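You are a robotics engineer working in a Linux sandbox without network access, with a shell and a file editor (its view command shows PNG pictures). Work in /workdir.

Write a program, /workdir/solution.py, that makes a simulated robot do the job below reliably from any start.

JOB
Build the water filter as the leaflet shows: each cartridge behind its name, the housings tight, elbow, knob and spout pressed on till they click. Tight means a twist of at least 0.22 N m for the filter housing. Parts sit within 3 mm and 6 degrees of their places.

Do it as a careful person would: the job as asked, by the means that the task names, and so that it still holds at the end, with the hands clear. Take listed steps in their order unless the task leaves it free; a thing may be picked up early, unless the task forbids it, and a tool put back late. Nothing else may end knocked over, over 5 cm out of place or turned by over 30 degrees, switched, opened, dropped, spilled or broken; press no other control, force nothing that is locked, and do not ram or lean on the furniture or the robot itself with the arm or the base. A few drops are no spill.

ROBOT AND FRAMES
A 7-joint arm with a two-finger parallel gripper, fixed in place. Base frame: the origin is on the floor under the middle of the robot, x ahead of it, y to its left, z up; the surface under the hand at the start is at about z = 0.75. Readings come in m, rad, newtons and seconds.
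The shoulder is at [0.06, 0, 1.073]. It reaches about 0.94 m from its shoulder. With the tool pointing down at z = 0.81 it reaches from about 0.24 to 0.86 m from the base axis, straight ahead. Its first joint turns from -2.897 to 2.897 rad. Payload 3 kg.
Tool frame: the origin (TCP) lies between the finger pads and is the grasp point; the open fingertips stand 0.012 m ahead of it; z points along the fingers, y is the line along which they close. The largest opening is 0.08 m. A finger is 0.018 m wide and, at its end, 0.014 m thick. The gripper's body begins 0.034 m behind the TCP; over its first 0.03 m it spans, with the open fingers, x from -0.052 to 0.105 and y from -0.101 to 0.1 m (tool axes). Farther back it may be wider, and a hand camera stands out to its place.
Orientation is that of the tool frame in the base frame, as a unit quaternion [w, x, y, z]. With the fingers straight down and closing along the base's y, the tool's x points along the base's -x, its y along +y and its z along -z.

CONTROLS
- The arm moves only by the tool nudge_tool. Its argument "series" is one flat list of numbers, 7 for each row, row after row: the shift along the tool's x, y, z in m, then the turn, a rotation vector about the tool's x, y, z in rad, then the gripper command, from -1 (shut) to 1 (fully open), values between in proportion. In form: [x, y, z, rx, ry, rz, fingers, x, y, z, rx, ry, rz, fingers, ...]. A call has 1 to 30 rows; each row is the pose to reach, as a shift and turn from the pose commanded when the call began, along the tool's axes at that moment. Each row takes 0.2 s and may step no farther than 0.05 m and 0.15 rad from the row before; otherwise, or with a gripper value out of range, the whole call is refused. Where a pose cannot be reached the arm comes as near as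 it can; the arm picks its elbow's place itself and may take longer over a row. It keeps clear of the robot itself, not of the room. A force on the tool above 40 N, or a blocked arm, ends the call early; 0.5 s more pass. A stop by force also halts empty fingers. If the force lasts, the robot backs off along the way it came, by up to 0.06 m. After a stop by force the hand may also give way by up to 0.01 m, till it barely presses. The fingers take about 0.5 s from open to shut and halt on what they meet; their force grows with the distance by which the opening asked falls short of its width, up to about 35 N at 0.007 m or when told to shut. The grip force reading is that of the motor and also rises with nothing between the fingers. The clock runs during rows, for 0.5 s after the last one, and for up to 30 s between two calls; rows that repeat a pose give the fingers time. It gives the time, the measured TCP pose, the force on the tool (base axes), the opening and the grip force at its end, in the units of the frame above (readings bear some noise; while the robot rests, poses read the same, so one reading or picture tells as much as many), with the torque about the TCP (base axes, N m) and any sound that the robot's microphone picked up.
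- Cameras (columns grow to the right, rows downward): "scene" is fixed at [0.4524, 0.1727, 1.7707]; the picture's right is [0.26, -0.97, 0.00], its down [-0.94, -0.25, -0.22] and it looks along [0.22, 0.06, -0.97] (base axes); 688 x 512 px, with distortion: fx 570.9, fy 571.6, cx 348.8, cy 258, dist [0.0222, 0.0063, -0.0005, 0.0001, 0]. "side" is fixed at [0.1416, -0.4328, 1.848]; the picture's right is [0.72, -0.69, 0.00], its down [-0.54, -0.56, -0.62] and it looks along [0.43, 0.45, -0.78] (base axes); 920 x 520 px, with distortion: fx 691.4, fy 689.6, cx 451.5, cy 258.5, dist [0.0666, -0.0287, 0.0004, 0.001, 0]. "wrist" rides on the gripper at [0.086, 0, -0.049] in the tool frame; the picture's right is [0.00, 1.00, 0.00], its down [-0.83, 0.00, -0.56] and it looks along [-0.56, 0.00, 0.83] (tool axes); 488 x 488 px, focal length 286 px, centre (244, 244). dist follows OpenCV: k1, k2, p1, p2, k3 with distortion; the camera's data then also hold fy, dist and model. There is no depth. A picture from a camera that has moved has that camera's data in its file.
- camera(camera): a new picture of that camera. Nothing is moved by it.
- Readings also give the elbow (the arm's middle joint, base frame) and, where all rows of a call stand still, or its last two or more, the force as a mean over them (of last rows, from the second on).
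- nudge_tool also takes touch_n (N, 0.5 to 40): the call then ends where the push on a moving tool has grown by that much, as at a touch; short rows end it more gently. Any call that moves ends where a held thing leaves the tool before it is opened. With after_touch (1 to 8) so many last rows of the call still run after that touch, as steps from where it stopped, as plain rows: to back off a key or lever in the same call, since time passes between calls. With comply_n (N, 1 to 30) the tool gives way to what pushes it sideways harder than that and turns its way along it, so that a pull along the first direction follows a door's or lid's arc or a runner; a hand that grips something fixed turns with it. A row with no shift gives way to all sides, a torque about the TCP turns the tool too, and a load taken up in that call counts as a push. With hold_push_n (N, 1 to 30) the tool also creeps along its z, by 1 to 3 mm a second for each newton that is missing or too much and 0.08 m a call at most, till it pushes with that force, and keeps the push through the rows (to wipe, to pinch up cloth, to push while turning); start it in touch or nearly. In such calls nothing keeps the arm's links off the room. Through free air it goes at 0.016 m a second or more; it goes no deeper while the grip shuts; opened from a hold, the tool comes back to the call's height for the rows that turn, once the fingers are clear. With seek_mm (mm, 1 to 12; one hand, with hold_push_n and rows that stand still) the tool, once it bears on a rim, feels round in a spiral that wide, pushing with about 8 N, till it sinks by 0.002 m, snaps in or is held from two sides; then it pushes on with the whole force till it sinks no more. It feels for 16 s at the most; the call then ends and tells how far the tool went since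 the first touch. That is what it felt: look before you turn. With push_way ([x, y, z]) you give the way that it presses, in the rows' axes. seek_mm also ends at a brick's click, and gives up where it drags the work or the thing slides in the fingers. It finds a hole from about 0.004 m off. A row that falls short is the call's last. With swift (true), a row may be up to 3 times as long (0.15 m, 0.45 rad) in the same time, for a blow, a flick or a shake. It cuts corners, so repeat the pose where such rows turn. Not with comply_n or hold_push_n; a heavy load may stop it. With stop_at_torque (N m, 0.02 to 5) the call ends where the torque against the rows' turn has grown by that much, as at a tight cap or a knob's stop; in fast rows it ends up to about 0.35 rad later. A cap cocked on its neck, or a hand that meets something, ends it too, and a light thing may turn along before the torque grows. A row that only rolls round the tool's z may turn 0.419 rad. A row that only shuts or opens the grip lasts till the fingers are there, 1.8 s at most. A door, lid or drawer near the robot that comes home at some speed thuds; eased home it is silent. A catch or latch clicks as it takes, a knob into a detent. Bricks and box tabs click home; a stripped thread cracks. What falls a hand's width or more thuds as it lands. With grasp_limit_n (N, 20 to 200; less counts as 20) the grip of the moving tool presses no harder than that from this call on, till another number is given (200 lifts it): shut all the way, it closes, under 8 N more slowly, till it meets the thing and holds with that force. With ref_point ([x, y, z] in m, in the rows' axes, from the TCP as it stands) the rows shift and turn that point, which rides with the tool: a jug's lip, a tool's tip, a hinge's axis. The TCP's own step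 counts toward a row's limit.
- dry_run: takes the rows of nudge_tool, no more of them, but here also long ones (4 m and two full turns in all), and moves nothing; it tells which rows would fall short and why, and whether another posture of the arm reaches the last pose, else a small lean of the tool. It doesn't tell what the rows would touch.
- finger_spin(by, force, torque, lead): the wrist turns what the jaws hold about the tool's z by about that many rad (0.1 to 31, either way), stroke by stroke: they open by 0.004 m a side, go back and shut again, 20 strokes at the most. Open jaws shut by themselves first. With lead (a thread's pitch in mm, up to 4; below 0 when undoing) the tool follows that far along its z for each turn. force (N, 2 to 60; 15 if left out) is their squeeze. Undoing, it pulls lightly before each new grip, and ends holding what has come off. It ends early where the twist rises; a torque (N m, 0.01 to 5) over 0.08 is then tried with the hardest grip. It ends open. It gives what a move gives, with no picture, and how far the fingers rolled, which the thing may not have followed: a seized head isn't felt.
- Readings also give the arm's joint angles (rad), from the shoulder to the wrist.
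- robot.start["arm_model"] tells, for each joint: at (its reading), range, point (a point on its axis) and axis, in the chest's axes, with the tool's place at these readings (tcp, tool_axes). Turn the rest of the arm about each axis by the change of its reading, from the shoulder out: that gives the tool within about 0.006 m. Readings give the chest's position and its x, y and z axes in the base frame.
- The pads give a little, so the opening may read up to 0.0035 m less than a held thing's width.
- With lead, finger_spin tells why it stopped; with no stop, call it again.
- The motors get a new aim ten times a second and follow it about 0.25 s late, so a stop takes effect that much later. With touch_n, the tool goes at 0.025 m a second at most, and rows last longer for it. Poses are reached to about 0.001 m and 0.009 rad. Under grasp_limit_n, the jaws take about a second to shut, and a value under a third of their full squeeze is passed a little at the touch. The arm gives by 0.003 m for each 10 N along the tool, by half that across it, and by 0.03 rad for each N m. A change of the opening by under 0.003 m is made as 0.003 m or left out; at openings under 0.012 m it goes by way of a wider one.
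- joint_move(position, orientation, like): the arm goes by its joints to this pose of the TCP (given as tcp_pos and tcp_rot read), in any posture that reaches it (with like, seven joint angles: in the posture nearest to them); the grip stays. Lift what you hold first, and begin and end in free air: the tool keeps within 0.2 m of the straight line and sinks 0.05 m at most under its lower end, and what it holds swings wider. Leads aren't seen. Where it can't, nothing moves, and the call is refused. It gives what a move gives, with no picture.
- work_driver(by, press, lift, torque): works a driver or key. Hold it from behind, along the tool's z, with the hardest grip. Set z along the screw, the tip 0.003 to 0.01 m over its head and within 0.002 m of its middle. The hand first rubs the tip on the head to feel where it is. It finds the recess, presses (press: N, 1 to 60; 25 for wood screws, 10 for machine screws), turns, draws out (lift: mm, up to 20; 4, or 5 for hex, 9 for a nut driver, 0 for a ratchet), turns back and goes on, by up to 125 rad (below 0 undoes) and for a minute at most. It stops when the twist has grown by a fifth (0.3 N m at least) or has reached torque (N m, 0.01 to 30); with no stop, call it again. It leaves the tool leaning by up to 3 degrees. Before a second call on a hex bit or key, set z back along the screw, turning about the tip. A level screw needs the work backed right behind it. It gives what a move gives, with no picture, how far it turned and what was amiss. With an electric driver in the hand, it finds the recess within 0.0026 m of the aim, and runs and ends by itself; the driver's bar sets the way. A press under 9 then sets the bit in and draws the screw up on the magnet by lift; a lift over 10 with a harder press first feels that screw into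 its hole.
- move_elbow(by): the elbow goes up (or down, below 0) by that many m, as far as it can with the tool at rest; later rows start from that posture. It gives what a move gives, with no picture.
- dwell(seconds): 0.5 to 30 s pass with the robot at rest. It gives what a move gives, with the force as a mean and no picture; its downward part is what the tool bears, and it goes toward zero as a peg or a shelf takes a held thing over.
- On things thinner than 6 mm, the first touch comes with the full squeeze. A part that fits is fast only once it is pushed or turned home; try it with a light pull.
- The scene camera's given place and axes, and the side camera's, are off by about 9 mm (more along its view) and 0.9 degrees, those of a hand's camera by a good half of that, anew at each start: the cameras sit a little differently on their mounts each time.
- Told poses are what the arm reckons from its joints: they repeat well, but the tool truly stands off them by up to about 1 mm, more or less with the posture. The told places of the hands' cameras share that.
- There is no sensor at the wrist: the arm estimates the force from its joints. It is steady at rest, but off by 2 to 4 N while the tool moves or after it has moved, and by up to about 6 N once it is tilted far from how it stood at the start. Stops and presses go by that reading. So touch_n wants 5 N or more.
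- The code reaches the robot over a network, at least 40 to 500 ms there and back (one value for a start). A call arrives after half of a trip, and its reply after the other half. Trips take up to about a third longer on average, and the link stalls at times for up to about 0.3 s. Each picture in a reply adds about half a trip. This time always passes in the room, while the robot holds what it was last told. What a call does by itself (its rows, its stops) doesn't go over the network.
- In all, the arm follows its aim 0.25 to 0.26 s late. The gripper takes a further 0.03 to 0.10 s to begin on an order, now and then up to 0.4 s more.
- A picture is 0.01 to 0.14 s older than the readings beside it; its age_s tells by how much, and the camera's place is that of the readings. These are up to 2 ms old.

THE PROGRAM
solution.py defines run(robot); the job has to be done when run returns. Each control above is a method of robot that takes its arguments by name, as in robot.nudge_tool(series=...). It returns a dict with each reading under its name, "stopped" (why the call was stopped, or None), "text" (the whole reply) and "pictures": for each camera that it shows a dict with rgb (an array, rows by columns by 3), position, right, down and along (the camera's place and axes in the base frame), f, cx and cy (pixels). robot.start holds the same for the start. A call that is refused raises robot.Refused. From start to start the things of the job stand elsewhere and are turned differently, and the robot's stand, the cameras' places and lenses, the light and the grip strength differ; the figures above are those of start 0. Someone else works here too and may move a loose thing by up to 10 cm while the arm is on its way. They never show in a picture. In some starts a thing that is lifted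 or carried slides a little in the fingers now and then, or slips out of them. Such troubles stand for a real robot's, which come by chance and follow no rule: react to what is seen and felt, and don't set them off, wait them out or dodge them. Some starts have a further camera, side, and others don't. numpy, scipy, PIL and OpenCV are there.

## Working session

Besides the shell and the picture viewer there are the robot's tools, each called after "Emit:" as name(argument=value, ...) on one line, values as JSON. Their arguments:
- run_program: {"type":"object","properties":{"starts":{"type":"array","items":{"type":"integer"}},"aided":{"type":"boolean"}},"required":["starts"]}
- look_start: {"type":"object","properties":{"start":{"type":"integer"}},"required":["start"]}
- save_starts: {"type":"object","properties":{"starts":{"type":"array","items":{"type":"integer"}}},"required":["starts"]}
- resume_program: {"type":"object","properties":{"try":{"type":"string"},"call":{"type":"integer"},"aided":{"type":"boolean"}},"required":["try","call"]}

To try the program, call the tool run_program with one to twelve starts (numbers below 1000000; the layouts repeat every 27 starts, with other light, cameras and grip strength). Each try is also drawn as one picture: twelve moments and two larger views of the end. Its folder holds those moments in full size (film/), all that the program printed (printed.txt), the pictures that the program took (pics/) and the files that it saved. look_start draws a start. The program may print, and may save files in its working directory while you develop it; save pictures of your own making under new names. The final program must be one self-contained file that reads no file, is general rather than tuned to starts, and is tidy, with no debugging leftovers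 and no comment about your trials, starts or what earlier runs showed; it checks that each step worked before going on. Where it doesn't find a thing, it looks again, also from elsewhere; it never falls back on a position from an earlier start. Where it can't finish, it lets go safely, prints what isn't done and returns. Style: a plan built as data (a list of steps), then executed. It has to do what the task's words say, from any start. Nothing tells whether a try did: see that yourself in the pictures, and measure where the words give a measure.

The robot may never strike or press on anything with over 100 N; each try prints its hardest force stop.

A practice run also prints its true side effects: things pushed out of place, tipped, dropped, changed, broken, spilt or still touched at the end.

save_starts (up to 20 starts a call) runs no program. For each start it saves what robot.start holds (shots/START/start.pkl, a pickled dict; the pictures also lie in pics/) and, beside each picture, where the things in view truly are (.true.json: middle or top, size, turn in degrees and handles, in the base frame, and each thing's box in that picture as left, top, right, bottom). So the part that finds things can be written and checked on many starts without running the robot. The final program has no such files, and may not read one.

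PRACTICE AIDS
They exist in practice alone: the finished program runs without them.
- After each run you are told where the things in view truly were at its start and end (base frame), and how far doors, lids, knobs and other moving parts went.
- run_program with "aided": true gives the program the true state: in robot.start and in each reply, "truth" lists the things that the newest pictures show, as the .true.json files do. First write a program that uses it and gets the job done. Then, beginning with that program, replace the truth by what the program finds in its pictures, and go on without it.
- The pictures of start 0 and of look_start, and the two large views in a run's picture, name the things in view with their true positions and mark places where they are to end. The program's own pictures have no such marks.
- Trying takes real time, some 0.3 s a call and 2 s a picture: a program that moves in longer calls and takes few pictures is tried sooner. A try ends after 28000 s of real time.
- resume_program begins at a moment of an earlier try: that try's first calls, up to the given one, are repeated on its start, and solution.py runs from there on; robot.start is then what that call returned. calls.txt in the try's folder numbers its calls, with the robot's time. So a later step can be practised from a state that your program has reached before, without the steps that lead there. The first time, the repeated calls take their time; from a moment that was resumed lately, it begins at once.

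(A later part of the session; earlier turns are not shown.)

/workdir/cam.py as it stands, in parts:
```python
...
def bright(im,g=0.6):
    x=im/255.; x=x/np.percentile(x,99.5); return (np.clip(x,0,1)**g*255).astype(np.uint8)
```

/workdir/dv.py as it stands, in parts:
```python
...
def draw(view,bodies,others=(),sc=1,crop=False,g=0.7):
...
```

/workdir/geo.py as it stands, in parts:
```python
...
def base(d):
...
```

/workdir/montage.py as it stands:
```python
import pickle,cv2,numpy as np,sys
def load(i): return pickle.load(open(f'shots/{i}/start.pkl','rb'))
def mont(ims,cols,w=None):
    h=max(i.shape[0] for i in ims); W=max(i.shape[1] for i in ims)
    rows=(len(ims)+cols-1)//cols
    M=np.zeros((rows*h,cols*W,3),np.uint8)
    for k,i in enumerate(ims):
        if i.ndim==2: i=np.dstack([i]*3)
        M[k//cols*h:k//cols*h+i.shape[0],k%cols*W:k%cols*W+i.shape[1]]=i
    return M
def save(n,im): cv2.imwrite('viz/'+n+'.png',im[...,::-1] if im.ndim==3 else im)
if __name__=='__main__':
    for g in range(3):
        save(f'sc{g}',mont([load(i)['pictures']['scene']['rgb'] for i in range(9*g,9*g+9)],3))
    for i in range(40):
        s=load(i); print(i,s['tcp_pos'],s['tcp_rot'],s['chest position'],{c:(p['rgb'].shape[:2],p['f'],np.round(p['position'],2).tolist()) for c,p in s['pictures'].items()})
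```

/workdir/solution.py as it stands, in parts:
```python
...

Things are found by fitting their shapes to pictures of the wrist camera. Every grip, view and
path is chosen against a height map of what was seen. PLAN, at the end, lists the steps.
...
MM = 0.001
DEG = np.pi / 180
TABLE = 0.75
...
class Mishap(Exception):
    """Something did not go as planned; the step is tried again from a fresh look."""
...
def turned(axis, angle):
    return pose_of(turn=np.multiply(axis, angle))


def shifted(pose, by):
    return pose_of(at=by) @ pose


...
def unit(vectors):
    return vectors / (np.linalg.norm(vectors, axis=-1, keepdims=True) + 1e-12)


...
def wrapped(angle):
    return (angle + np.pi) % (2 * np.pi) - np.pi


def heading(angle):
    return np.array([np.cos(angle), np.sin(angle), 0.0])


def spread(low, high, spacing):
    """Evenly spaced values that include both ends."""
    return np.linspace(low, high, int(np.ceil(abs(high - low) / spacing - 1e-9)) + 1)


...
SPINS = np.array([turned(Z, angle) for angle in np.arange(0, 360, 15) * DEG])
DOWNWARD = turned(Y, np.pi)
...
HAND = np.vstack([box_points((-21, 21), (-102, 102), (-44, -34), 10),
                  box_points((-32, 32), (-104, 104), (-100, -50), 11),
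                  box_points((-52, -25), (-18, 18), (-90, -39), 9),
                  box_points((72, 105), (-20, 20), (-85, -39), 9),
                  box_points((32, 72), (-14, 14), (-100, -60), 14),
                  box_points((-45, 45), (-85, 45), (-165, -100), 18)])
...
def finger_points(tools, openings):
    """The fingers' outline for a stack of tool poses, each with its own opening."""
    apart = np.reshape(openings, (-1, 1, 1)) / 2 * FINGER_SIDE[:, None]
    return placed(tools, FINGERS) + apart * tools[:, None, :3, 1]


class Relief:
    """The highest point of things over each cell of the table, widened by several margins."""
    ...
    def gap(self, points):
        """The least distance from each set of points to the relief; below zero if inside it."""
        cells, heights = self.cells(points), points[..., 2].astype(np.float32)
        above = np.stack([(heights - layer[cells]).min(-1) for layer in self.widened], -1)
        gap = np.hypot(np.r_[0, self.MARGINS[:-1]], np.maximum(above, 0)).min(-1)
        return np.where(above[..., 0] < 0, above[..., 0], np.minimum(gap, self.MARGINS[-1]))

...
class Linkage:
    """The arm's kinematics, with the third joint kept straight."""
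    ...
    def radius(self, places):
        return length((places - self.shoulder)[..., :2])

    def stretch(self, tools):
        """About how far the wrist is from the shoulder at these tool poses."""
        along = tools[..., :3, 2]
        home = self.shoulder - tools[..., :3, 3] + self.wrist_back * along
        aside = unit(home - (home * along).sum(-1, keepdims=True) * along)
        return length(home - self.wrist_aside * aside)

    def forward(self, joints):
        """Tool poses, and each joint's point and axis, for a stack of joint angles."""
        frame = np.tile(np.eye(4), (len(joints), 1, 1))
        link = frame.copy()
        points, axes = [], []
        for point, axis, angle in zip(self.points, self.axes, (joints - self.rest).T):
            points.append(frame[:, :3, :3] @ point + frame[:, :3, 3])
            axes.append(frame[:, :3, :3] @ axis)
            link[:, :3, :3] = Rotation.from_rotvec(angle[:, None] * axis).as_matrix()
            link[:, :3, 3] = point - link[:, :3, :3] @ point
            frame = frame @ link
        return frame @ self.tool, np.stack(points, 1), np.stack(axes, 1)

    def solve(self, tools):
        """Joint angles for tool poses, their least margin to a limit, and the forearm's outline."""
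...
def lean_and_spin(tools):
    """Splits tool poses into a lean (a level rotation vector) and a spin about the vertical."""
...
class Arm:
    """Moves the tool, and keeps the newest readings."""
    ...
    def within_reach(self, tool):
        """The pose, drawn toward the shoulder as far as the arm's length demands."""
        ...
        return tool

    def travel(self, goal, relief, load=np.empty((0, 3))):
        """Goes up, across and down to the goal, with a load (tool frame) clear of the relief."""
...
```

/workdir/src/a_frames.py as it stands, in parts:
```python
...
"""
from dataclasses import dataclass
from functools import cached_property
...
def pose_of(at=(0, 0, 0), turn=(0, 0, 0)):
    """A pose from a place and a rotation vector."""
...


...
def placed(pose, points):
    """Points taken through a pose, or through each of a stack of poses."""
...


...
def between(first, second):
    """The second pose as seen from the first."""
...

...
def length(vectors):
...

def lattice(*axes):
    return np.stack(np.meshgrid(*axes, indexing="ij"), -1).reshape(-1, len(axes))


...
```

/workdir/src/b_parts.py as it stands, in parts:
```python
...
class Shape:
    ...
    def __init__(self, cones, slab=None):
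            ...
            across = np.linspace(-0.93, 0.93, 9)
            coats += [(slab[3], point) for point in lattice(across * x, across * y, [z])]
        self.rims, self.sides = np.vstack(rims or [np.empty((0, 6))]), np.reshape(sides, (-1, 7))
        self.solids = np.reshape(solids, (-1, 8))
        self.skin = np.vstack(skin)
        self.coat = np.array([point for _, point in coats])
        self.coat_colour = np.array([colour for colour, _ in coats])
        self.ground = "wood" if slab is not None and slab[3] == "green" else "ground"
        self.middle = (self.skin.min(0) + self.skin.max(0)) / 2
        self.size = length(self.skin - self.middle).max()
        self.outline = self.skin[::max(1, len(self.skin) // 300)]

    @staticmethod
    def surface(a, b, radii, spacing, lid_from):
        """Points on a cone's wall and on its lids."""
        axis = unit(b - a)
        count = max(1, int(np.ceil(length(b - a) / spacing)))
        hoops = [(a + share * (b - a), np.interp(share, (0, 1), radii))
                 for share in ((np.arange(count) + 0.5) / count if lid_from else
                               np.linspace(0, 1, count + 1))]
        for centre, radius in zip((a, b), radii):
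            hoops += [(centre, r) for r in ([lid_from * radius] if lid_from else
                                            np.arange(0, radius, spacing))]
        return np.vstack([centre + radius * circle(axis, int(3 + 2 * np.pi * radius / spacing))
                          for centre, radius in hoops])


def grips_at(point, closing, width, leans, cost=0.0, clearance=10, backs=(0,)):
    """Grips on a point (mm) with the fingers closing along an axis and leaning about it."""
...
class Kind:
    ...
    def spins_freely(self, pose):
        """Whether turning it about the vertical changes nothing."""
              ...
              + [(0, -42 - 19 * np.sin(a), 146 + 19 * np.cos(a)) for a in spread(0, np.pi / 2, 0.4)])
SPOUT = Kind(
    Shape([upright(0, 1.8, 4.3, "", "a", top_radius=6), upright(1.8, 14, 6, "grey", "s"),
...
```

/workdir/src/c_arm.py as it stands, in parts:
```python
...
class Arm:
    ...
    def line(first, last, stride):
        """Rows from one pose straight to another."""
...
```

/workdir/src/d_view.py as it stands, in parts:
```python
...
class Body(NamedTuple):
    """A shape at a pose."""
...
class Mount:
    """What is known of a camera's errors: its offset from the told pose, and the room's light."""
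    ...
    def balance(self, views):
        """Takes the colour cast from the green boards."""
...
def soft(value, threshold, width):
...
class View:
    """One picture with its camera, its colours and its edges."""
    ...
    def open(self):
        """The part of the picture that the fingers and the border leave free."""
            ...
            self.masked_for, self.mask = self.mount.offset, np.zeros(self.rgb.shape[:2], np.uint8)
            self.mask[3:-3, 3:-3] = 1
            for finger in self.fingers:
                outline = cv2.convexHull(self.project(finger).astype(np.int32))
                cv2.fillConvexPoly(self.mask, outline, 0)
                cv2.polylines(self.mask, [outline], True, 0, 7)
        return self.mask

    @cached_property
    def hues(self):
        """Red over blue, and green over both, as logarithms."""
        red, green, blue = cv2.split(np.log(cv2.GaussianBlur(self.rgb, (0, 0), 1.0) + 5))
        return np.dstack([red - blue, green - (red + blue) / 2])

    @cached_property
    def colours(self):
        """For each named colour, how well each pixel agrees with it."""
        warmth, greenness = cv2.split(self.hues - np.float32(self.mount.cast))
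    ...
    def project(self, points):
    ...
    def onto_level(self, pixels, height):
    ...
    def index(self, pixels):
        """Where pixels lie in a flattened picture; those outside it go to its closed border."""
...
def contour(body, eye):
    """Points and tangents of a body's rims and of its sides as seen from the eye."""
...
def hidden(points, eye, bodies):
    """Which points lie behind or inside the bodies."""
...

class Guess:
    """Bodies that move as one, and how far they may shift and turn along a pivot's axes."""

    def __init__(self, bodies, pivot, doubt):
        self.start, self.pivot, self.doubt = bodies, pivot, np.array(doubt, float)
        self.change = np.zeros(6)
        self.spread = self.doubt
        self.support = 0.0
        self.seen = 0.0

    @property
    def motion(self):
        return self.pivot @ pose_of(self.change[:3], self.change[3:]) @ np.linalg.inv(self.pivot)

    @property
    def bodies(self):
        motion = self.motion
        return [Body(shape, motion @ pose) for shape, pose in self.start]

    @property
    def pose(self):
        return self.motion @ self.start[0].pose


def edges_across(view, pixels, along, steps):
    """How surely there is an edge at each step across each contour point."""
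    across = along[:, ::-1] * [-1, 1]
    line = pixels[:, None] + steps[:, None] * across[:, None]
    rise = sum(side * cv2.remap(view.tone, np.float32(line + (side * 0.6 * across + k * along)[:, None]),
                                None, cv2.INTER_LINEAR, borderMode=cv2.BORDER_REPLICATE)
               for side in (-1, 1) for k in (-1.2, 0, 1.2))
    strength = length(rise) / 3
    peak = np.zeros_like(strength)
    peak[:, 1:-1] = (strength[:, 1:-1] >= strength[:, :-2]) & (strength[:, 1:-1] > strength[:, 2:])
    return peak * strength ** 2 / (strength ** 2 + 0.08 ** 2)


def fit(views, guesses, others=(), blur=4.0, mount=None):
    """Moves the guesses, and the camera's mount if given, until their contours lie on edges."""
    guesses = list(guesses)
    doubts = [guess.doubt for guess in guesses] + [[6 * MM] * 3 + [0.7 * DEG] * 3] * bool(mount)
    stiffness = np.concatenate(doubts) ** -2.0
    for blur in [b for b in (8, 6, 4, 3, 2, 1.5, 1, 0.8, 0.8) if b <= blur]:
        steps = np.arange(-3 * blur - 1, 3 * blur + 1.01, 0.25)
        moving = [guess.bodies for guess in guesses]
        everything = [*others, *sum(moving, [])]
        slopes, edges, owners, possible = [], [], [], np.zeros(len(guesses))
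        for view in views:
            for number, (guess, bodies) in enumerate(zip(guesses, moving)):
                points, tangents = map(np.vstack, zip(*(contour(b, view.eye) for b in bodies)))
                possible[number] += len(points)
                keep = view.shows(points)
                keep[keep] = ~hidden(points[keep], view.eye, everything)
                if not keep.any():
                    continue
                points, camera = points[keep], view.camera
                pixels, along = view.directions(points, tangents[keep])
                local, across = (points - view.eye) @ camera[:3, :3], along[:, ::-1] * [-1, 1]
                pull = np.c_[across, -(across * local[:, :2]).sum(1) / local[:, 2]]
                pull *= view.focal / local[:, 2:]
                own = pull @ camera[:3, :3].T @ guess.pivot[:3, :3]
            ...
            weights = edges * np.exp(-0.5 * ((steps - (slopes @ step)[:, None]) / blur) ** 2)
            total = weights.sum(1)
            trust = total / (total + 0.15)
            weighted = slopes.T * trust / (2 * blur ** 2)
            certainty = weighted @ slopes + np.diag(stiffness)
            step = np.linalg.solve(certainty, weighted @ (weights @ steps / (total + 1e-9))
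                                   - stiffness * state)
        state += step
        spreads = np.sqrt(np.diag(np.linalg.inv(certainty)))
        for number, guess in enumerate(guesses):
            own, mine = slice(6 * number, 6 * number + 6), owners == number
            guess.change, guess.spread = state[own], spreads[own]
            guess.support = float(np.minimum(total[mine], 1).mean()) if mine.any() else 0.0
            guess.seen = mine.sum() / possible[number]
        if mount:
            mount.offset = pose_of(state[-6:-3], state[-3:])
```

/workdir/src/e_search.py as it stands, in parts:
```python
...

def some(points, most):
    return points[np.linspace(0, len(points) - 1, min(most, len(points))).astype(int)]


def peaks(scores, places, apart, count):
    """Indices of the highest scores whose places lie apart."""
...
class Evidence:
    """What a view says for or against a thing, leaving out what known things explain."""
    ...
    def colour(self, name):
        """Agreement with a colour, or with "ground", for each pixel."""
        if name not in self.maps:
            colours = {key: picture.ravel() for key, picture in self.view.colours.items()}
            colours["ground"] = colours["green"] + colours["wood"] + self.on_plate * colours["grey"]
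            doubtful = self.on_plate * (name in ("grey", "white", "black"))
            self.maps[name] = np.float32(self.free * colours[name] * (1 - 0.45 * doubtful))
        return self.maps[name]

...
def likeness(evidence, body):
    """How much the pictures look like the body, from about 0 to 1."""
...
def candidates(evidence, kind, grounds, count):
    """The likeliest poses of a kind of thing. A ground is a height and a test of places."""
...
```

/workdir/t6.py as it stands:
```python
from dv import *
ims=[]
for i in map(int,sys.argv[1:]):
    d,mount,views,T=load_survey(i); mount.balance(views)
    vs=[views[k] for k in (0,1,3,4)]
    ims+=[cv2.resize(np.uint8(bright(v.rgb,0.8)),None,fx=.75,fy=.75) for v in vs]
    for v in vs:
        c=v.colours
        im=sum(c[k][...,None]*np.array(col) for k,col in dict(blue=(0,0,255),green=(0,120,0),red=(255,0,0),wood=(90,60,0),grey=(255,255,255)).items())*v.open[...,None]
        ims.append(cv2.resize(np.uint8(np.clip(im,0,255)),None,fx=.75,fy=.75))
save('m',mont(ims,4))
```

```bash
cd /workdir && python - <<'E'
p='src/d_view.py'; s=open(p).read()
a=s.index('    @cached_property\n    def colours'); b=s.index('    @cached_property\n    def grain')
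s=s[:a]+'''    def nearby(self, values, weights, reach):
        """The weighted mean of values about each pixel."""
        weights = np.float32(weights * self.open + 1e-4)
        sums = cv2.resize(np.dstack([values * weights, weights]), None, fx=0.125, fy=0.125,
                          interpolation=cv2.INTER_AREA)
        sums = cv2.GaussianBlur(sums, (0, 0), reach / 8) + 0.02 * cv2.GaussianBlur(sums, (0, 0), reach / 2)
        return cv2.resize(sums[..., 0] / sums[..., 1], self.open.shape[::-1])

    @cached_property
    def colours(self):
        """For each named colour, how well each pixel agrees with it."""
        warmth, greenness = cv2.split(self.hues - np.float32(self.mount.cast))
        smooth = cv2.GaussianBlur(self.rgb, (0, 0), 1.0)
        glare = soft(smooth[..., 0], 243, 4)
        blue = soft(-warmth, 0.28, 0.12)
        green = soft(greenness, 0.12, 0.04) * (1 - blue) * (1 - soft(warmth, 0.3, 0.1)) * (1 - glare)
        wood = soft(warmth, 0.32, 0.03) * soft(-warmth, -0.6, 0.05) * soft(greenness, 0.02, 0.02)
        shade = np.maximum(self.nearby(warmth - 0.41 * wood / (wood + green + 1e-6), wood + green, 24), -0.04)
        warm = np.maximum(soft(warmth - shade, 0.21, 0.06), glare * soft(self.hues[..., 0], 0.06, 0.03))
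        red = soft(warmth, 0.19, 0.06) * soft(-greenness, 0.08, 0.05)
        orange = soft(warmth, 0.7, 0.2) * (1 - red) * soft(-greenness, -0.22, 0.05)
        grit = warm * (1 - red) * (1 - green)
        wood = grit * (1 - soft(warmth, 0.66, 0.1))
        grey = (1 - blue) * (1 - warm) * (1 - green) * (1 - red)
        brightness = np.log(smooth.mean(2) + 5)
        pale = soft(brightness - self.nearby(brightness, green + wood, 16), -0.03, 0.2)
        backdrop = np.log(cv2.medianBlur(np.uint8(smooth), 41) + np.float32(5))
        striking = soft(abs(np.log(smooth + 5) - backdrop).max(2), 0.2, 0.08) * (1 - blue) * (1 - red)
        return {"blue": blue, "green": green, "red": red, "orange": orange, "grit": grit,
                "wood": wood, "grey": grey, "white": grey * (0.4 + 0.6 * pale),
                "black": grey * (1 - 0.8 * pale), "chrome": np.maximum(0.7 * grey, striking)}

'''+s[b:]
# a guess is about one body
a=s.index('class Guess'); b=s.index('def edges_across')
s=s[:a]+'''class Guess:
    """A body, and how far it may shift and turn along a pivot's axes."""

    def __init__(self, body, pivot, doubt):
        self.start, self.pivot, self.doubt = body, pivot, np.array(doubt, float)
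        self.change = np.zeros(6)
        self.support = 0.0
        self.seen = 0.0

    @property
    def pose(self):
        change = pose_of(self.change[:3], self.change[3:])
        return self.pivot @ change @ between(self.pivot, self.start.pose)

    @property
    def body(self):
        return Body(self.start.shape, self.pose)


'''+s[b:]
s=s.replace('''        moving = [guess.bodies for guess in guesses]
        everything = [*others, *sum(moving, [])]
''','''        moving = [guess.body for guess in guesses]
''')
s=s.replace('''(guess, bodies) in enumerate(zip(guesses, moving)):
                points, tangents = map(np.vstack, zip(*(contour(b, view.eye) for b in bodies)))''','''(guess, body) in enumerate(zip(guesses, moving)):
                points, tangents = contour(body, view.eye)''')
s=s.replace("view.eye, everything)","view.eye, [*others, *moving])")
s=s.replace('''        spreads = np.sqrt(np.diag(np.linalg.inv(certainty)))
''','')
s=s.replace('''            own, mine = slice(6 * number, 6 * number + 6), owners == number
            guess.change, guess.spread = state[own], spreads[own]
''','''            guess.change, mine = state[6 * number:6 * number + 6], owners == number
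''')
s=s.replace('''    guesses = list(guesses)
''','')
open(p,'w').write(s)

p='src/b_parts.py'; s=open(p).read()
s=s.replace('''        self.middle = (self.skin.min(0) + self.skin.max(0)) / 2
        self.size = length(self.skin - self.middle).max()
        self.outline = self.skin[::max(1, len(self.skin) // 300)]
''','''        self.middle = (self.skin.min(0) + self.skin.max(0)) / 2
        self.size = length(self.skin - self.middle).max()

    @property
    def outline(self):
        return some(self.skin, 300)

    def joined(self, other, pose):
        """This shape with another one fixed to it."""
        whole = copy.copy(self)
        for name in ("rims", "sides", "solids", "skin", "coat"):
            rows = getattr(other, name).copy()
            rows[:, :3] = placed(pose, rows[:, :3])
            if rows.shape[1] > 3:
                rows[:, 3:6] = rows[:, 3:6] @ pose[:3, :3].T
            setattr(whole, name, np.vstack([getattr(self, name), rows]))
        whole.coat_colour = np.concatenate([self.coat_colour, other.coat_colour])
        whole.size = length(whole.skin - whole.middle).max()
        return whole
''')
a=s.index('SPOUT = Kind'); t=s[a:].replace('"grey"','"chrome"'); s=s[:a]+t
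open(p,'w').write(s)

p='src/e_search.py'; s=open(p).read()
s=s.replace('''def some(points, most):
    return points[np.linspace(0, len(points) - 1, min(most, len(points))).astype(int)]


''','').replace('("grey", "white", "black")','("grey", "white", "black", "chrome")')
open(p,'w').write(s)
p='src/a_frames.py'; s=open(p).read()
s=s.replace('''def lattice(''','''def some(points, most):
    return points[np.linspace(0, len(points) - 1, min(most, len(points))).astype(int)]


def lattice(''').replace('from dataclasses import dataclass','import copy\nfrom dataclasses import dataclass, replace')
open(p,'w').write(s)
E
sed -i 's/grey=(255,255,255))/grey=(255,255,255),chrome=(120,0,120))/' t6.py; python t6.py 4 20
```

```text
(no output)
```

View /workdir/viz/m.png

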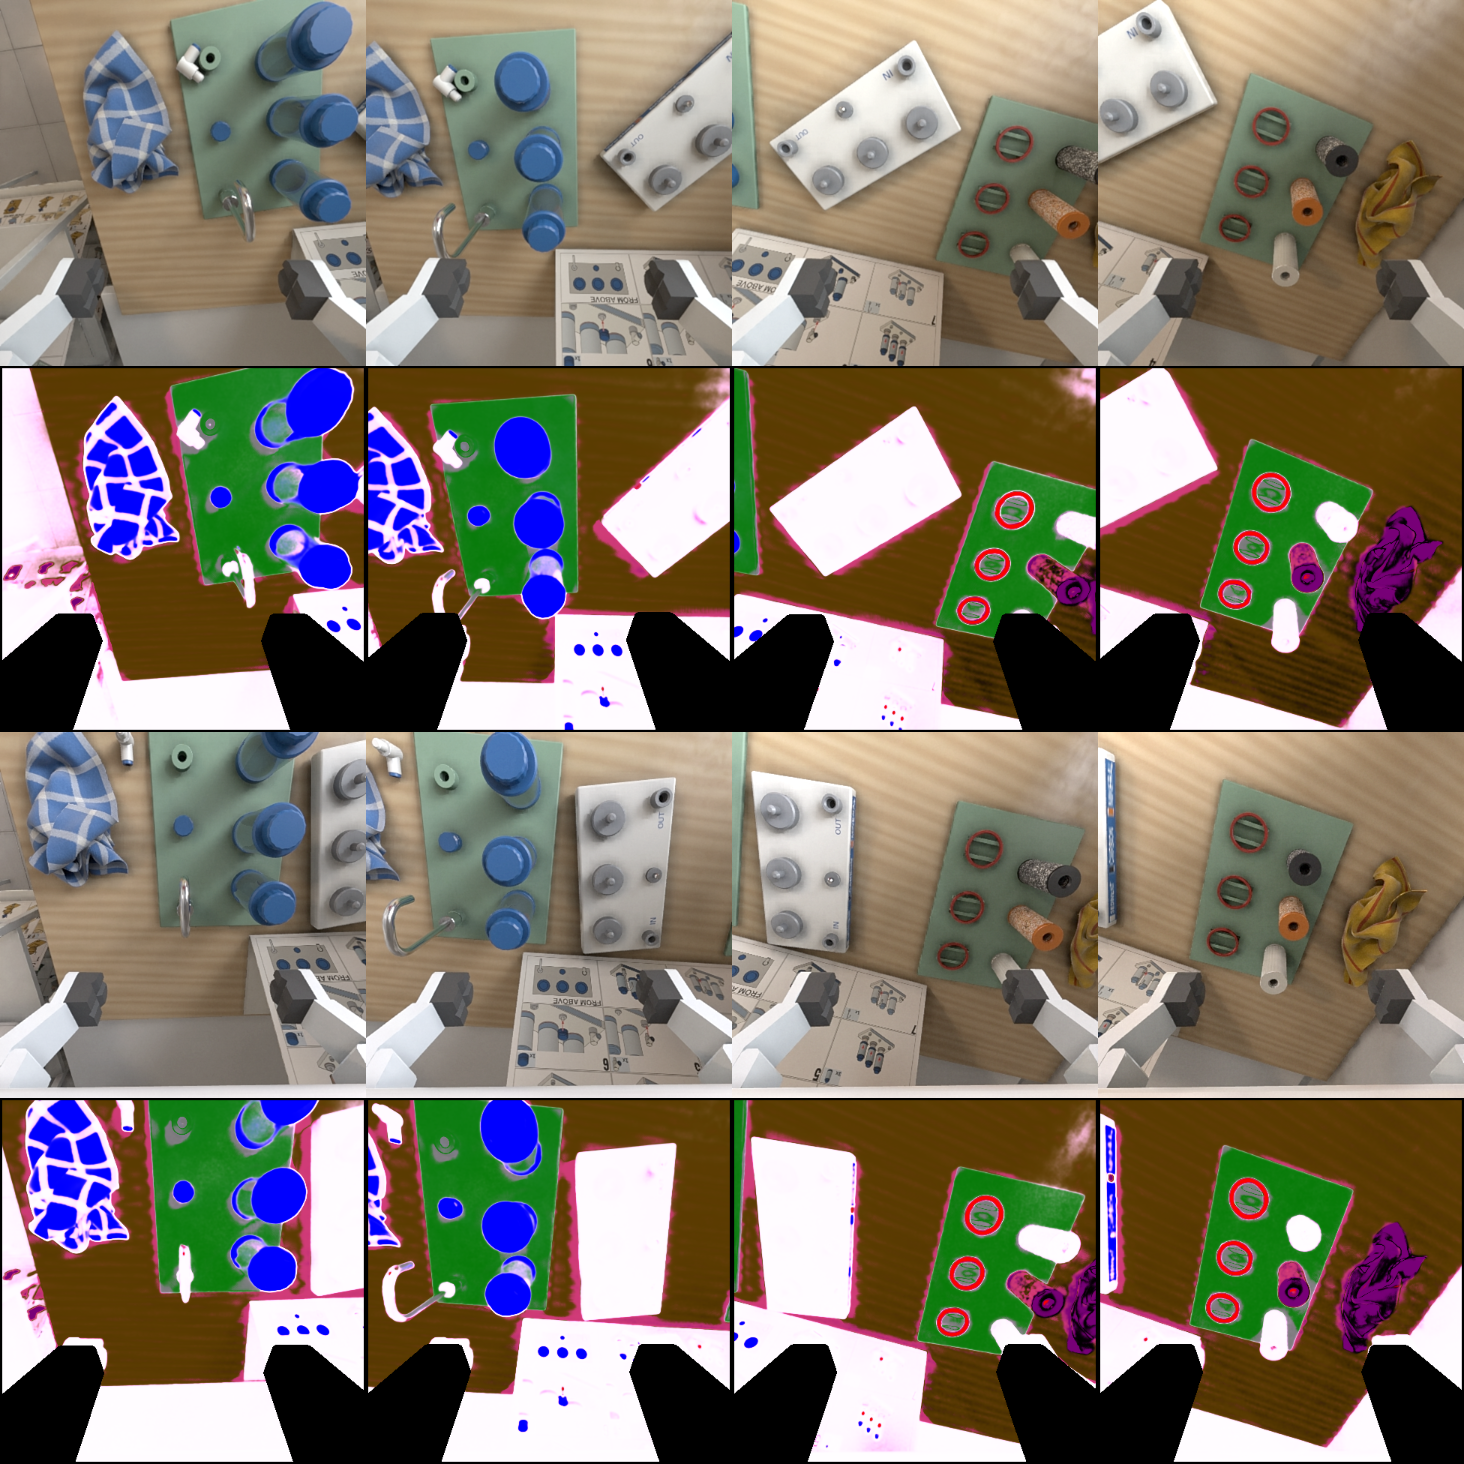

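```bash
cd /workdir && sed -i 's/wood = grit \* (1 - soft(warmth, 0.66, 0.1))/wood = grit * (1 - soft(warmth - shade, 0.66, 0.1))/' src/d_view.py && cat > src/f_bench.py <<'E'


# ---------------------------------------------------------------------------------------------
# The table as the robot knows it
# ---------------------------------------------------------------------------------------------

@dataclass(eq=False)
class Thing:
    """`pose` is where it was last seen, and `found` whether it is believed to be there still."""
    name: str
    kind: Kind
    pose: np.ndarray = None
    found: bool = False

    @property
    def body(self):
        return Body(self.kind.shape, self.pose)

    @property
    def middle(self):
        return placed(self.pose, self.kind.shape.middle[None])[0]

    def spans(self, places, margin=0.0):
        """Which places lie over its slab."""
        local = placed(np.linalg.inv(self.pose), places)
        return (abs(local[:, :2]) < self.kind.shape.slab[:2] + margin).all(1)

    def guess(self, slack=8 * MM):
        """That it rests about where it was last seen."""
        rise, tilt = self.kind.play
        turn = 1e-4 if self.kind.spins_freely(self.pose) else slack / self.kind.shape.size
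        return Guess(self.body, pose_of(self.middle), [slack, slack, rise, tilt, tilt, turn])


CAMERA = np.array([0.086, 0, -0.049])
SIGHT = unit(np.array([-0.36, 0, 0.93]))


def sightings():
    """Tool poses at the origin that look down on a place from all sides, at several slants."""
    downs = [-Z] + [np.sin(slant) * heading(side) - np.cos(slant) * Z
                    for slant in (18 * DEG, 34 * DEG) for side in np.arange(0, 360, 45) * DEG]
    tools = []
    for upright_tool in SPINS[::2] @ DOWNWARD:
        sight = upright_tool[:3, :3] @ SIGHT
        tools += [turned(unit(np.cross(sight, down)), np.arccos(min(sight @ down, 1))) @ upright_tool
                  for down in downs]
    return np.array(tools)


SIGHTINGS = sightings()


class Bench:
    """Looks at the table and keeps track of everything on it."""

    def __init__(self, robot, parts):
        self.robot, self.arm, self.mount = robot, Arm(robot), Mount()
        self.base, self.loose = Thing("base", BASE), list(parts)
        self.boards = [Thing("board", BOARD), Thing("board", BOARD)]
        self.holders = []
        self.held, self.in_hand = None, None
        self.heaps = np.empty((0, 3))
        self.clear = np.empty((0, 3))
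        self.safe_height = TABLE + 0.2

    # What is known ---------------------------------------------------------------------------

    def things(self, *without):
        """What stands on the table and the boards, or is in the hand."""
        return [thing for thing in (self.base, *self.loose, *self.holders)
                if thing.found and thing not in without]

    def bodies(self, *without):
        if self.held:
            self.held.pose = self.arm.pose @ self.in_hand
        return [thing.body for thing in self.things(*without)]

    def load(self):
        """The outline of what the hand holds, in the tool's frame."""
        return placed(self.in_hand, self.held.kind.shape.outline) if self.held else np.empty((0, 3))

    def relief(self, *without, heaps=True):
        """The height map; it keeps clear of any height where something is unaccounted for."""
        solid = self.things(self.held, *without) + [board for board in self.boards if board.found]
        points = [placed(thing.pose, thing.kind.shape.skin) for thing in solid]
        points += [self.heaps] * heaps + [[[0.5, 0, TABLE]]]
        return Relief(np.vstack(points), self.safe_height)

    def grounds(self, thing, allowed):
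        """The heights at which a thing may rest, each with a test of the places that it spans."""
        slabs = [] if thing.kind.shape.slab is not None else [
            slab for slab in (*self.boards, self.base) if slab.found]

        def on_table(places):
            return allowed(places) & ~np.any([slab.spans(places, -0.03) for slab in slabs], 0)

        return [(TABLE, on_table)] + [
            (TABLE + slab.kind.shape.slab[2],
             lambda places, slab=slab: allowed(places) & slab.spans(places, 0.03)) for slab in slabs]

    # Looking ---------------------------------------------------------------------------------

    def go(self, tool):
        self.arm.travel(tool, self.relief(), self.load())

    def snap(self):
        fingers = finger_points(self.arm.pose[None], self.arm.width)[0]
        picture = self.robot.camera(camera="wrist")["pictures"]["wrist"]
        return View(picture, self.mount, np.split(fingers, 2))

    def look_at(self, points, distance, earlier=(), subject=None, roll=None):
        """A view of the points from a free and easy place, and from a new side if possible.

        `roll` asks for a spin of the hand, from the one that has the camera toward the robot."""
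        linkage, target = self.arm.linkage, (points.min(0) + points.max(0)) / 2
        tools = np.tile(SIGHTINGS, (2, 1, 1))
        distances = np.repeat([distance, distance + 0.06], len(SIGHTINGS))
        sights = tools[:, :3, :3] @ SIGHT
        eyes = target - distances[:, None] * sights
        tools[:, :3, 3] = eyes - tools[:, :3, :3] @ CAMERA
        joints, margins, forearms = linkage.solve(tools)
        outlines = np.concatenate([placed(tools, np.vstack([HAND[::3], self.load()])), forearms,
                                   finger_points(tools, self.arm.opening)[:, ::3]], 1)
        leans, spins = lean_and_spin(tools)
        costs = (20 * (distances - distance) + 2 * length(leans) ** 2
                 + 0.3 * abs(joints[:, 6] - self.arm.reading["joint angles"][6])
                 + 60 * np.maximum(linkage.stretch(tools) - Linkage.EASY_REACH, 0)
                 + 100 * (margins < 0.15) + 1000 * (self.relief().gap(outlines) < 20 * MM))
        if roll is not None:
            costs += 2 * wrapped(spins - linkage.azimuth(target) - roll) ** 2
        for view in earlier:
            costs += 5 * np.exp(-(length(unit(target - view.eye) - sights) / 0.45) ** 2)
        others, best = self.bodies(subject, self.held), np.argsort(costs)[:40]
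        costs = costs[best] + [12 * hidden(some(points, 60), eyes[k], others).mean() for k in best]
        if costs.min() >= 1000:
            raise Mishap("there is no room to look from")
        self.go(self.arm.within_reach(tools[best[np.argmin(costs)]]))
        return self.snap()

    def look_at_thing(self, thing, earlier=(), roll=None):
        shape = thing.kind.shape
        return self.look_at(placed(thing.pose, shape.outline), 0.25 + 0.35 * shape.size,
                            earlier, thing, roll)

    def evidence(self, views, thing):
        """What the views say about one thing, given all the others."""
        if thing in self.boards:
            known = [board.body for board in self.boards if board.found and board is not thing]
            return [Evidence(view, known) for view in views]
        known, plate = self.bodies(thing, self.base, *self.holders), self.bodies(*self.loose, *self.holders, thing)
        return [Evidence(view, known, plate) for view in views]

    def refine(self, thing, views, slack=8 * MM, blur=4.0):
        """Fits a thing to the views, and returns how well its edges are borne out."""
        guess = thing.guess(slack)
        fit(views, [guess], self.bodies(thing), blur)
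        thing.pose = guess.pose
        return guess.support

    def search(self, thing, views, near=None, within=np.inf):
        """Tries to find a thing in the views, perhaps only near a place."""
        def allowed(places):
            inside = abs(self.arm.linkage.radius(places) - 0.6) < 0.37
            return inside if near is None else inside & (length((places - near)[:, :2]) < within)

        evidence, others, best = self.evidence(views, thing), self.bodies(thing), 0.0
        for pose in candidates(evidence, thing.kind, self.grounds(thing, allowed), 5):
            guess = replace(thing, pose=pose).guess(3 * thing.kind.spacing)
            fit(views, [guess], others, blur=thing.kind.spacing / (0.8 * MM))
            score = likeness(evidence, guess.body)
            if score > max(best, LIKELY):
                best, thing.pose = score, guess.pose
        thing.found = best > 0
        thing.score = best
        return thing.found

    # Getting to know the table ---------------------------------------------------------------

    def work_area(self):
        """Places on the table where the fixed camera sees the green of the boards."""
        for camera in ("scene", "side"):
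            if camera in self.robot.start["pictures"]:
                view = View(self.robot.start["pictures"][camera], Mount())
                red, green, blue = cv2.split(np.log(cv2.GaussianBlur(view.rgb, (0, 0), 2) + 8))
                mask = ndimage.binary_opening(green - np.maximum(red, blue) > 0.05, iterations=3)
                places = view.onto_level(np.argwhere(mask)[:, ::-1], TABLE)
                places = places[self.arm.linkage.radius(places) < 1.0]
                if len(places) > 300:
                    return places
        return np.array([0.6 * heading(angle) + TABLE * Z for angle in spread(-0.9, 0.9, 0.1)])

    def sweep(self, depth=0.0, wider=0.0):
        """Views along a line across the work area, `depth` beyond its middle."""
        linkage, places = self.arm.linkage, self.work_area()
        low, high = np.percentile(linkage.azimuth(places), [3, 97])
        ahead, foot = (low + high) / 2, np.r_[linkage.shoulder[:2], TABLE]
        depth += np.percentile((places - foot) @ heading(ahead), [3, 97]).mean() + 0.04
        views = []
        for azimuth in spread(low + 0.12 - wider, high - 0.12 + wider, 0.17 / depth):
            target = foot + min(depth / np.cos(min(abs(azimuth - ahead), 1.0)), 0.85) * heading(azimuth)
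            tool = turned(Z, (ahead + azimuth) / 2) @ turned(Y, 0.25) @ DOWNWARD
            sight = unit(SIGHT - 0.22 * X)
            self.go(self.arm.within_reach(shifted(tool, target - tool[:3, :3] @ (CAMERA + 0.4 * sight))))
            views.append(self.snap())
        return views

    def survey(self):
        """Finds the base, the boards and the parts, and learns the camera's offset on the base."""
        views = self.sweep()
        self.mount.balance(views)
        for slab in (self.base, *self.boards):
            for depth in (-0.15, 0.12):
                if not self.search(slab, views):
                    views += self.sweep(depth, 0.3)
                else:
                    break
        if not self.base.found:
            raise Mishap("the base is nowhere to be seen")
        close = []
        for board in self.boards:
            if board.found:
                for roll in (-1.5, 1.5):
                    close.append(self.look_at(placed(board.pose, BOARD.shape.outline) + 0.03 * Z,
                                              0.33, close[-1:], roll=roll))
        around = []
        for roll in (1.5, 0, -1.5, -2.7):
            around.append(self.look_at_thing(self.base, around, roll))
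        self.dump = views, close, around


LIKELY = 0.3
E
cat > dev.py <<'E'


# ---- development only ----
import pickle, time, traceback


class Proxy:
    """Records everything for offline study."""
    def __init__(self, robot):
        self._r, self.log, self.Refused = robot, [], robot.Refused
        self.start = robot.start
        self.truth = {}
        self._keep('start', {}, robot.start)

    def _keep(self, name, kw, r):
        r = dict(r)
        r['pictures'] = {c: dict(p, rgb=cv2.imencode('.png', np.asarray(p['rgb']))[1]) for c, p in (r.get('pictures') or {}).items() if name == 'camera' or c == 'scene'}
        if r.get('truth'): self.truth = r['truth']
        self.log.append((name, kw, r))

    def __getattr__(self, name):
        def call(**kw):
            r = getattr(self._r, name)(**kw)
            self._keep(name, kw, r)
            return r
        return call
E
cat > exp.py <<'E'

def run(robot):
    robot = Proxy(robot)
    try:
        bench = Bench(robot, [])
        t=time.time()
        bench.survey()
        print([len(v) for v in bench.dump], time.time()-t, bench.arm.reading['time'])
    except Exception:
        traceback.print_exc()
        print(traceback.format_exc())
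    pickle.dump(robot.log, open('log.pkl', 'wb'))
E
cat src/*.py dev.py exp.py > solution.py; python -c "import solution"
```

```text
(no output)
```

Emit:
run_program(starts=[4,7], aided=true)

```text
start 4: the program ran to its end; ended at 98 s after 39 calls; force stops 0; side effects: none; picture: runs/012_start4/film.png
truly, at the start (base frame, m): filter base middle [0.616, 0.14, 0.779], turned -44.0 degrees; seal ring middle [0.568, 0.373, 0.768], turned 91.0 degrees; sediment cartridge middle [0.763, 0.476, 0.803], turned 91.0 degrees; seal ring middle [0.666, 0.375, 0.768], turned 91.0 degrees; carbon cartridge middle [0.567, 0.473, 0.803], turned 91.0 degrees; seal ring middle [0.764, 0.376, 0.768], turned 91.0 degrees; mineral cartridge middle [0.649, 0.462, 0.803], turned -61.0 degrees; filter housing middle [0.566, -0.116, 0.822], turned 20.0 degrees; filter housing middle [0.648, -0.099, 0.822], turned 94.0 degrees; filter housing middle [0.746, -0.093, 0.822], turned 94.0 degrees; inlet elbow middle [0.559, -0.232, 0.767], turned -43.0 degrees; valve knob middle [0.656, -0.203, 0.768], turned -149.0 degrees; filter spout middle [0.739, -0.2, 0.844], turned -87.0 degrees; housing board middle [0.651, -0.147, 0.762], turned -86.0 degrees
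truly, at the end (base frame, m): filter base middle [0.616, 0.14, 0.779], turned -44.0 degrees; seal ring middle [0.568, 0.373, 0.768], turned 91.0 degrees; sediment cartridge middle [0.763, 0.476, 0.803], turned 91.0 degrees; seal ring middle [0.666, 0.375, 0.768], turned 91.0 degrees; carbon cartridge middle [0.567, 0.473, 0.803], turned 91.0 degrees; seal ring middle [0.764, 0.376, 0.768], turned 91.0 degrees; mineral cartridge middle [0.649, 0.462, 0.803], turned -61.0 degrees; filter housing middle [0.566, -0.116, 0.822], turned 20.0 degrees; filter housing middle [0.648, -0.099, 0.822], turned 94.0 degrees; filter housing middle [0.746, -0.093, 0.822], turned 94.0 degrees; inlet elbow middle [0.559, -0.232, 0.767], turned -43.0 degrees; valve knob middle [0.656, -0.203, 0.768], turned -149.0 degrees; filter spout middle [0.739, -0.2, 0.844], turned -87.0 degrees; filter leaflet middle [0.953, 0.137, 0.883], turned -90.0 degrees; housing board middle [0.651, -0.147, 0.762], turned -86.0 degrees; cartridge board middle [0.665, 0.423, 0.758], turned -89.0 degrees
[5, 4, 4] 114.5625102519989 97.5

start 7: the program ran to its end; ended at 97 s after 40 calls; force stops 0; side effects: none; picture: runs/012_start7/film.png
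truly, at the start (base frame, m): filter base middle [0.778, 0.045, 0.779], turned 79.0 degrees; seal ring middle [0.609, 0.273, 0.768], turned 90.0 degrees; sediment cartridge middle [0.805, 0.373, 0.803], turned 90.0 degrees; seal ring middle [0.707, 0.273, 0.768], turned 90.0 degrees; carbon cartridge middle [0.609, 0.373, 0.803], turned 90.0 degrees; seal ring middle [0.805, 0.273, 0.768], turned 90.0 degrees; mineral cartridge middle [0.707, 0.373, 0.803], turned 90.0 degrees; filter housing middle [0.62, -0.175, 0.822], turned 9.0 degrees; filter housing middle [0.709, -0.189, 0.822], turned 91.0 degrees; filter housing middle [0.807, -0.186, 0.822], turned 91.0 degrees; inlet elbow middle [0.601, -0.297, 0.78], turned -89.0 degrees; valve knob middle [0.7, -0.295, 0.768], turned 91.0 degrees; filter spout middle [0.801, -0.301, 0.768], turned -10.0 degrees; housing board middle [0.71, -0.237, 0.762], turned -89.0 degrees
truly, at the end (base frame, m): filter base middle [0.778, 0.045, 0.779], turned 79.0 degrees; seal ring middle [0.609, 0.273, 0.768], turned 90.0 degrees; sediment cartridge middle [0.805, 0.373, 0.803], turned 90.0 degrees; seal ring middle [0.707, 0.273, 0.768], turned 90.0 degrees; carbon cartridge middle [0.609, 0.373, 0.803], turned 90.0 degrees; seal ring middle [0.805, 0.273, 0.768], turned 90.0 degrees; mineral cartridge middle [0.707, 0.373, 0.803], turned 90.0 degrees; filter housing middle [0.62, -0.175, 0.822], turned 9.0 degrees; filter housing middle [0.709, -0.189, 0.822], turned 91.0 degrees; filter housing middle [0.807, -0.186, 0.822], turned 91.0 degrees; inlet elbow middle [0.601, -0.297, 0.78], turned -89.0 degrees; valve knob middle [0.7, -0.295, 0.768], turned 91.0 degrees; filter spout middle [0.801, -0.301, 0.768],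 turned -10.0 degrees; filter leaflet middle [0.986, 0.106, 0.883], turned -89.0 degrees; cartridge board middle [0.707, 0.321, 0.758], turned -90.0 degrees; housing board middle [0.71, -0.237, 0.762], turned -89.0 degrees
[5, 4, 4] 112.8650643825531 96.8
```

```bash
cd /workdir && cat >> dv.py <<'E'
def load_log(pat):
    log=pickle.load(open(sorted(glob.glob(f'/workdir/runs/{pat}/log.pkl'))[-1],'rb'))
    for n,k,r in log:
        for p in r['pictures'].values(): p['rgb']=cv2.imdecode(p['rgb'],1)
    return log
def log_views(log,mount):
    """views with tool, width, truth, call number"""
    out=[]
    for c,(n,k,r) in enumerate(log):
        if 'tcp_pos' in r: tool=pose_of(r['tcp_pos'],Rotation.from_quat(np.roll(r['tcp_rot'],-1)).as_rotvec()); w=r['gripper_width']
        if n=='camera' and 'wrist' in r['pictures']:
            v=View(r['pictures']['wrist'],mount,np.split(finger_points(tool[None],w)[0],2)); v.tool,v.width,v.truth,v.call=tool,w,r.get('truth'),c; out.append(v)
    return out
def all_truth(views):
    T={}
    for v in views:
        for t in v.truth or []: T[t['name'],tuple(np.round(t['centre'],2))]=t
    return list(T.values())
def sheet(views,cols=4,sc=.75,bodies=None):
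    ims=[]
    for v in views:
        im=np.ascontiguousarray(np.uint8(draw(v,bodies or [],sc=sc,g=.8))); cv2.putText(im,str(v.call),(4,18),0,.6,(255,255,0),2); ims.append(im)
    save('m',mont(ims,cols))
E
python - <<'E'
from dv import *
V=log_views(load_log('012_start7'),Mount()); sheet(V[5:]+log_views(load_log('012_start4'),Mount())[5:9])
E
```

```text
(no output)
```

View /workdir/viz/m.png

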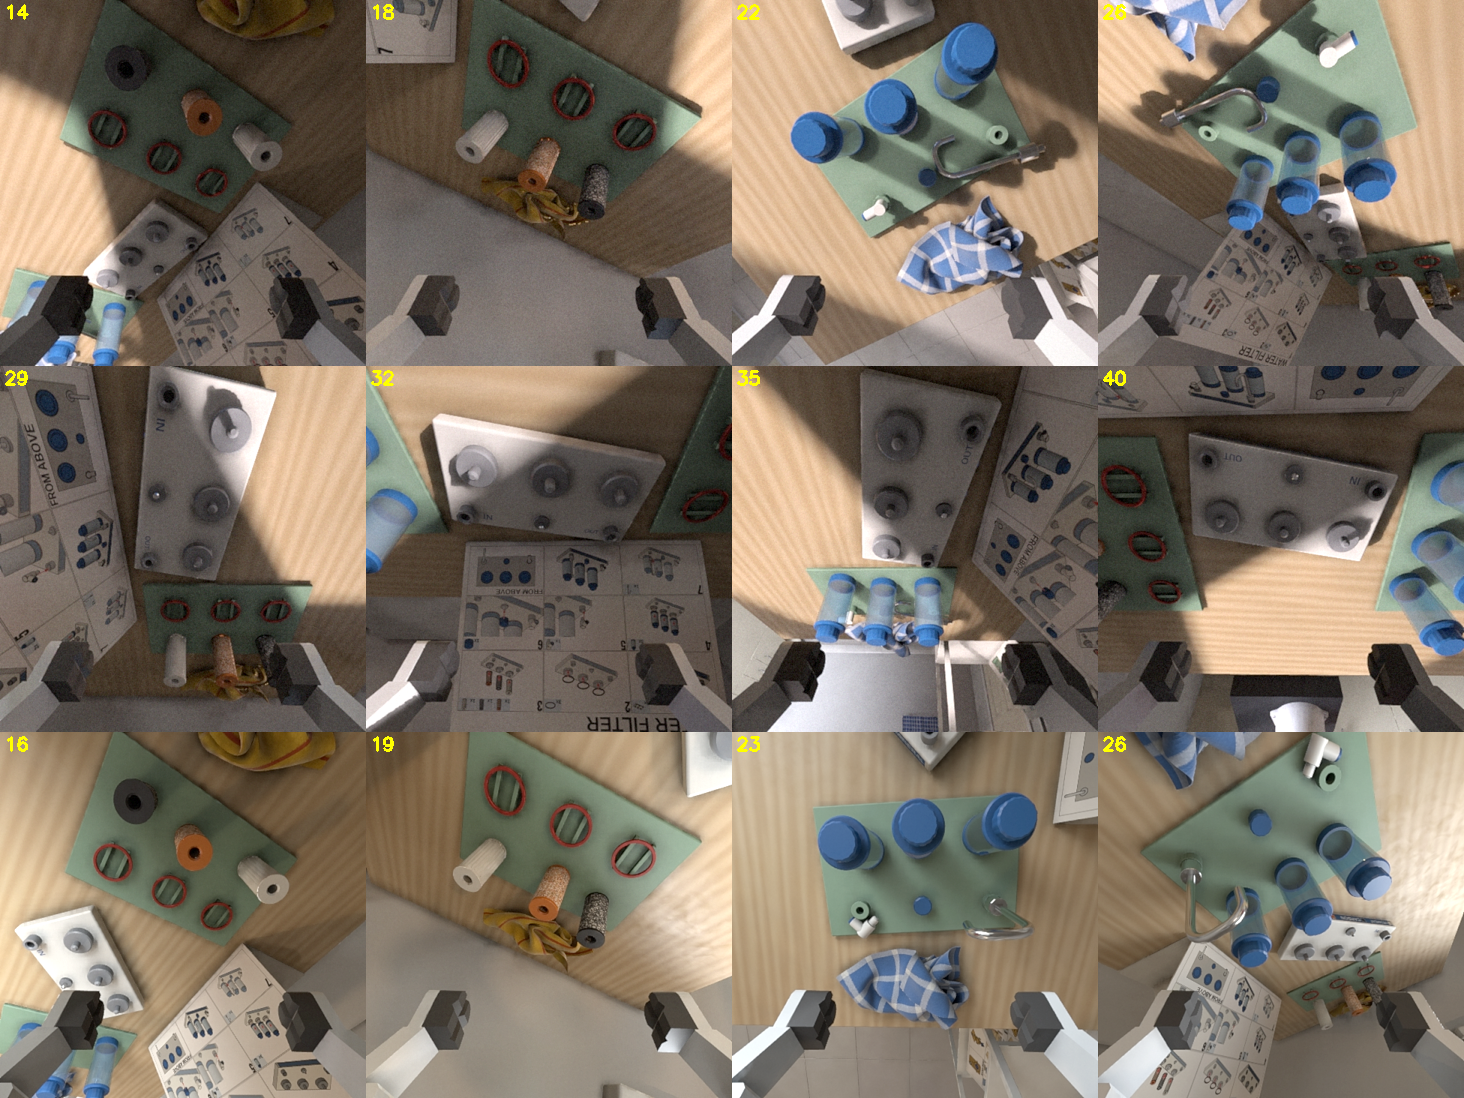

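```bash
cd /workdir && cat > t7.py <<'E'
from dv import *
from montage import load
import json
ims=[]
for i in (0,4,7,14,5,19,10,12,23):
    s=load(i); v=View(s['pictures']['scene'],Mount())
    G=lattice(np.arange(1.3,0,-.004),np.arange(1.0,-1.0,-.004),[TABLE]); uv=v.project(G).astype(np.float32).reshape(325,500,2)
    im=np.ascontiguousarray(np.uint8(bright(cv2.remap(v.rgb,uv,None,cv2.INTER_LINEAR),.7)))
    for k in range(0,500,25): cv2.line(im,(k,0),(k,324),(0,255,255) if k==250 else (90,90,0),1)
    for k in range(0,325,25): cv2.line(im,(0,k),(499,k),(90,90,0),1)
    cv2.putText(im,str(i),(4,18),0,.6,(255,255,0),2); ims.append(im)
save('m',mont(ims,3))
E
python t7.py
```

```text
(no output)
```

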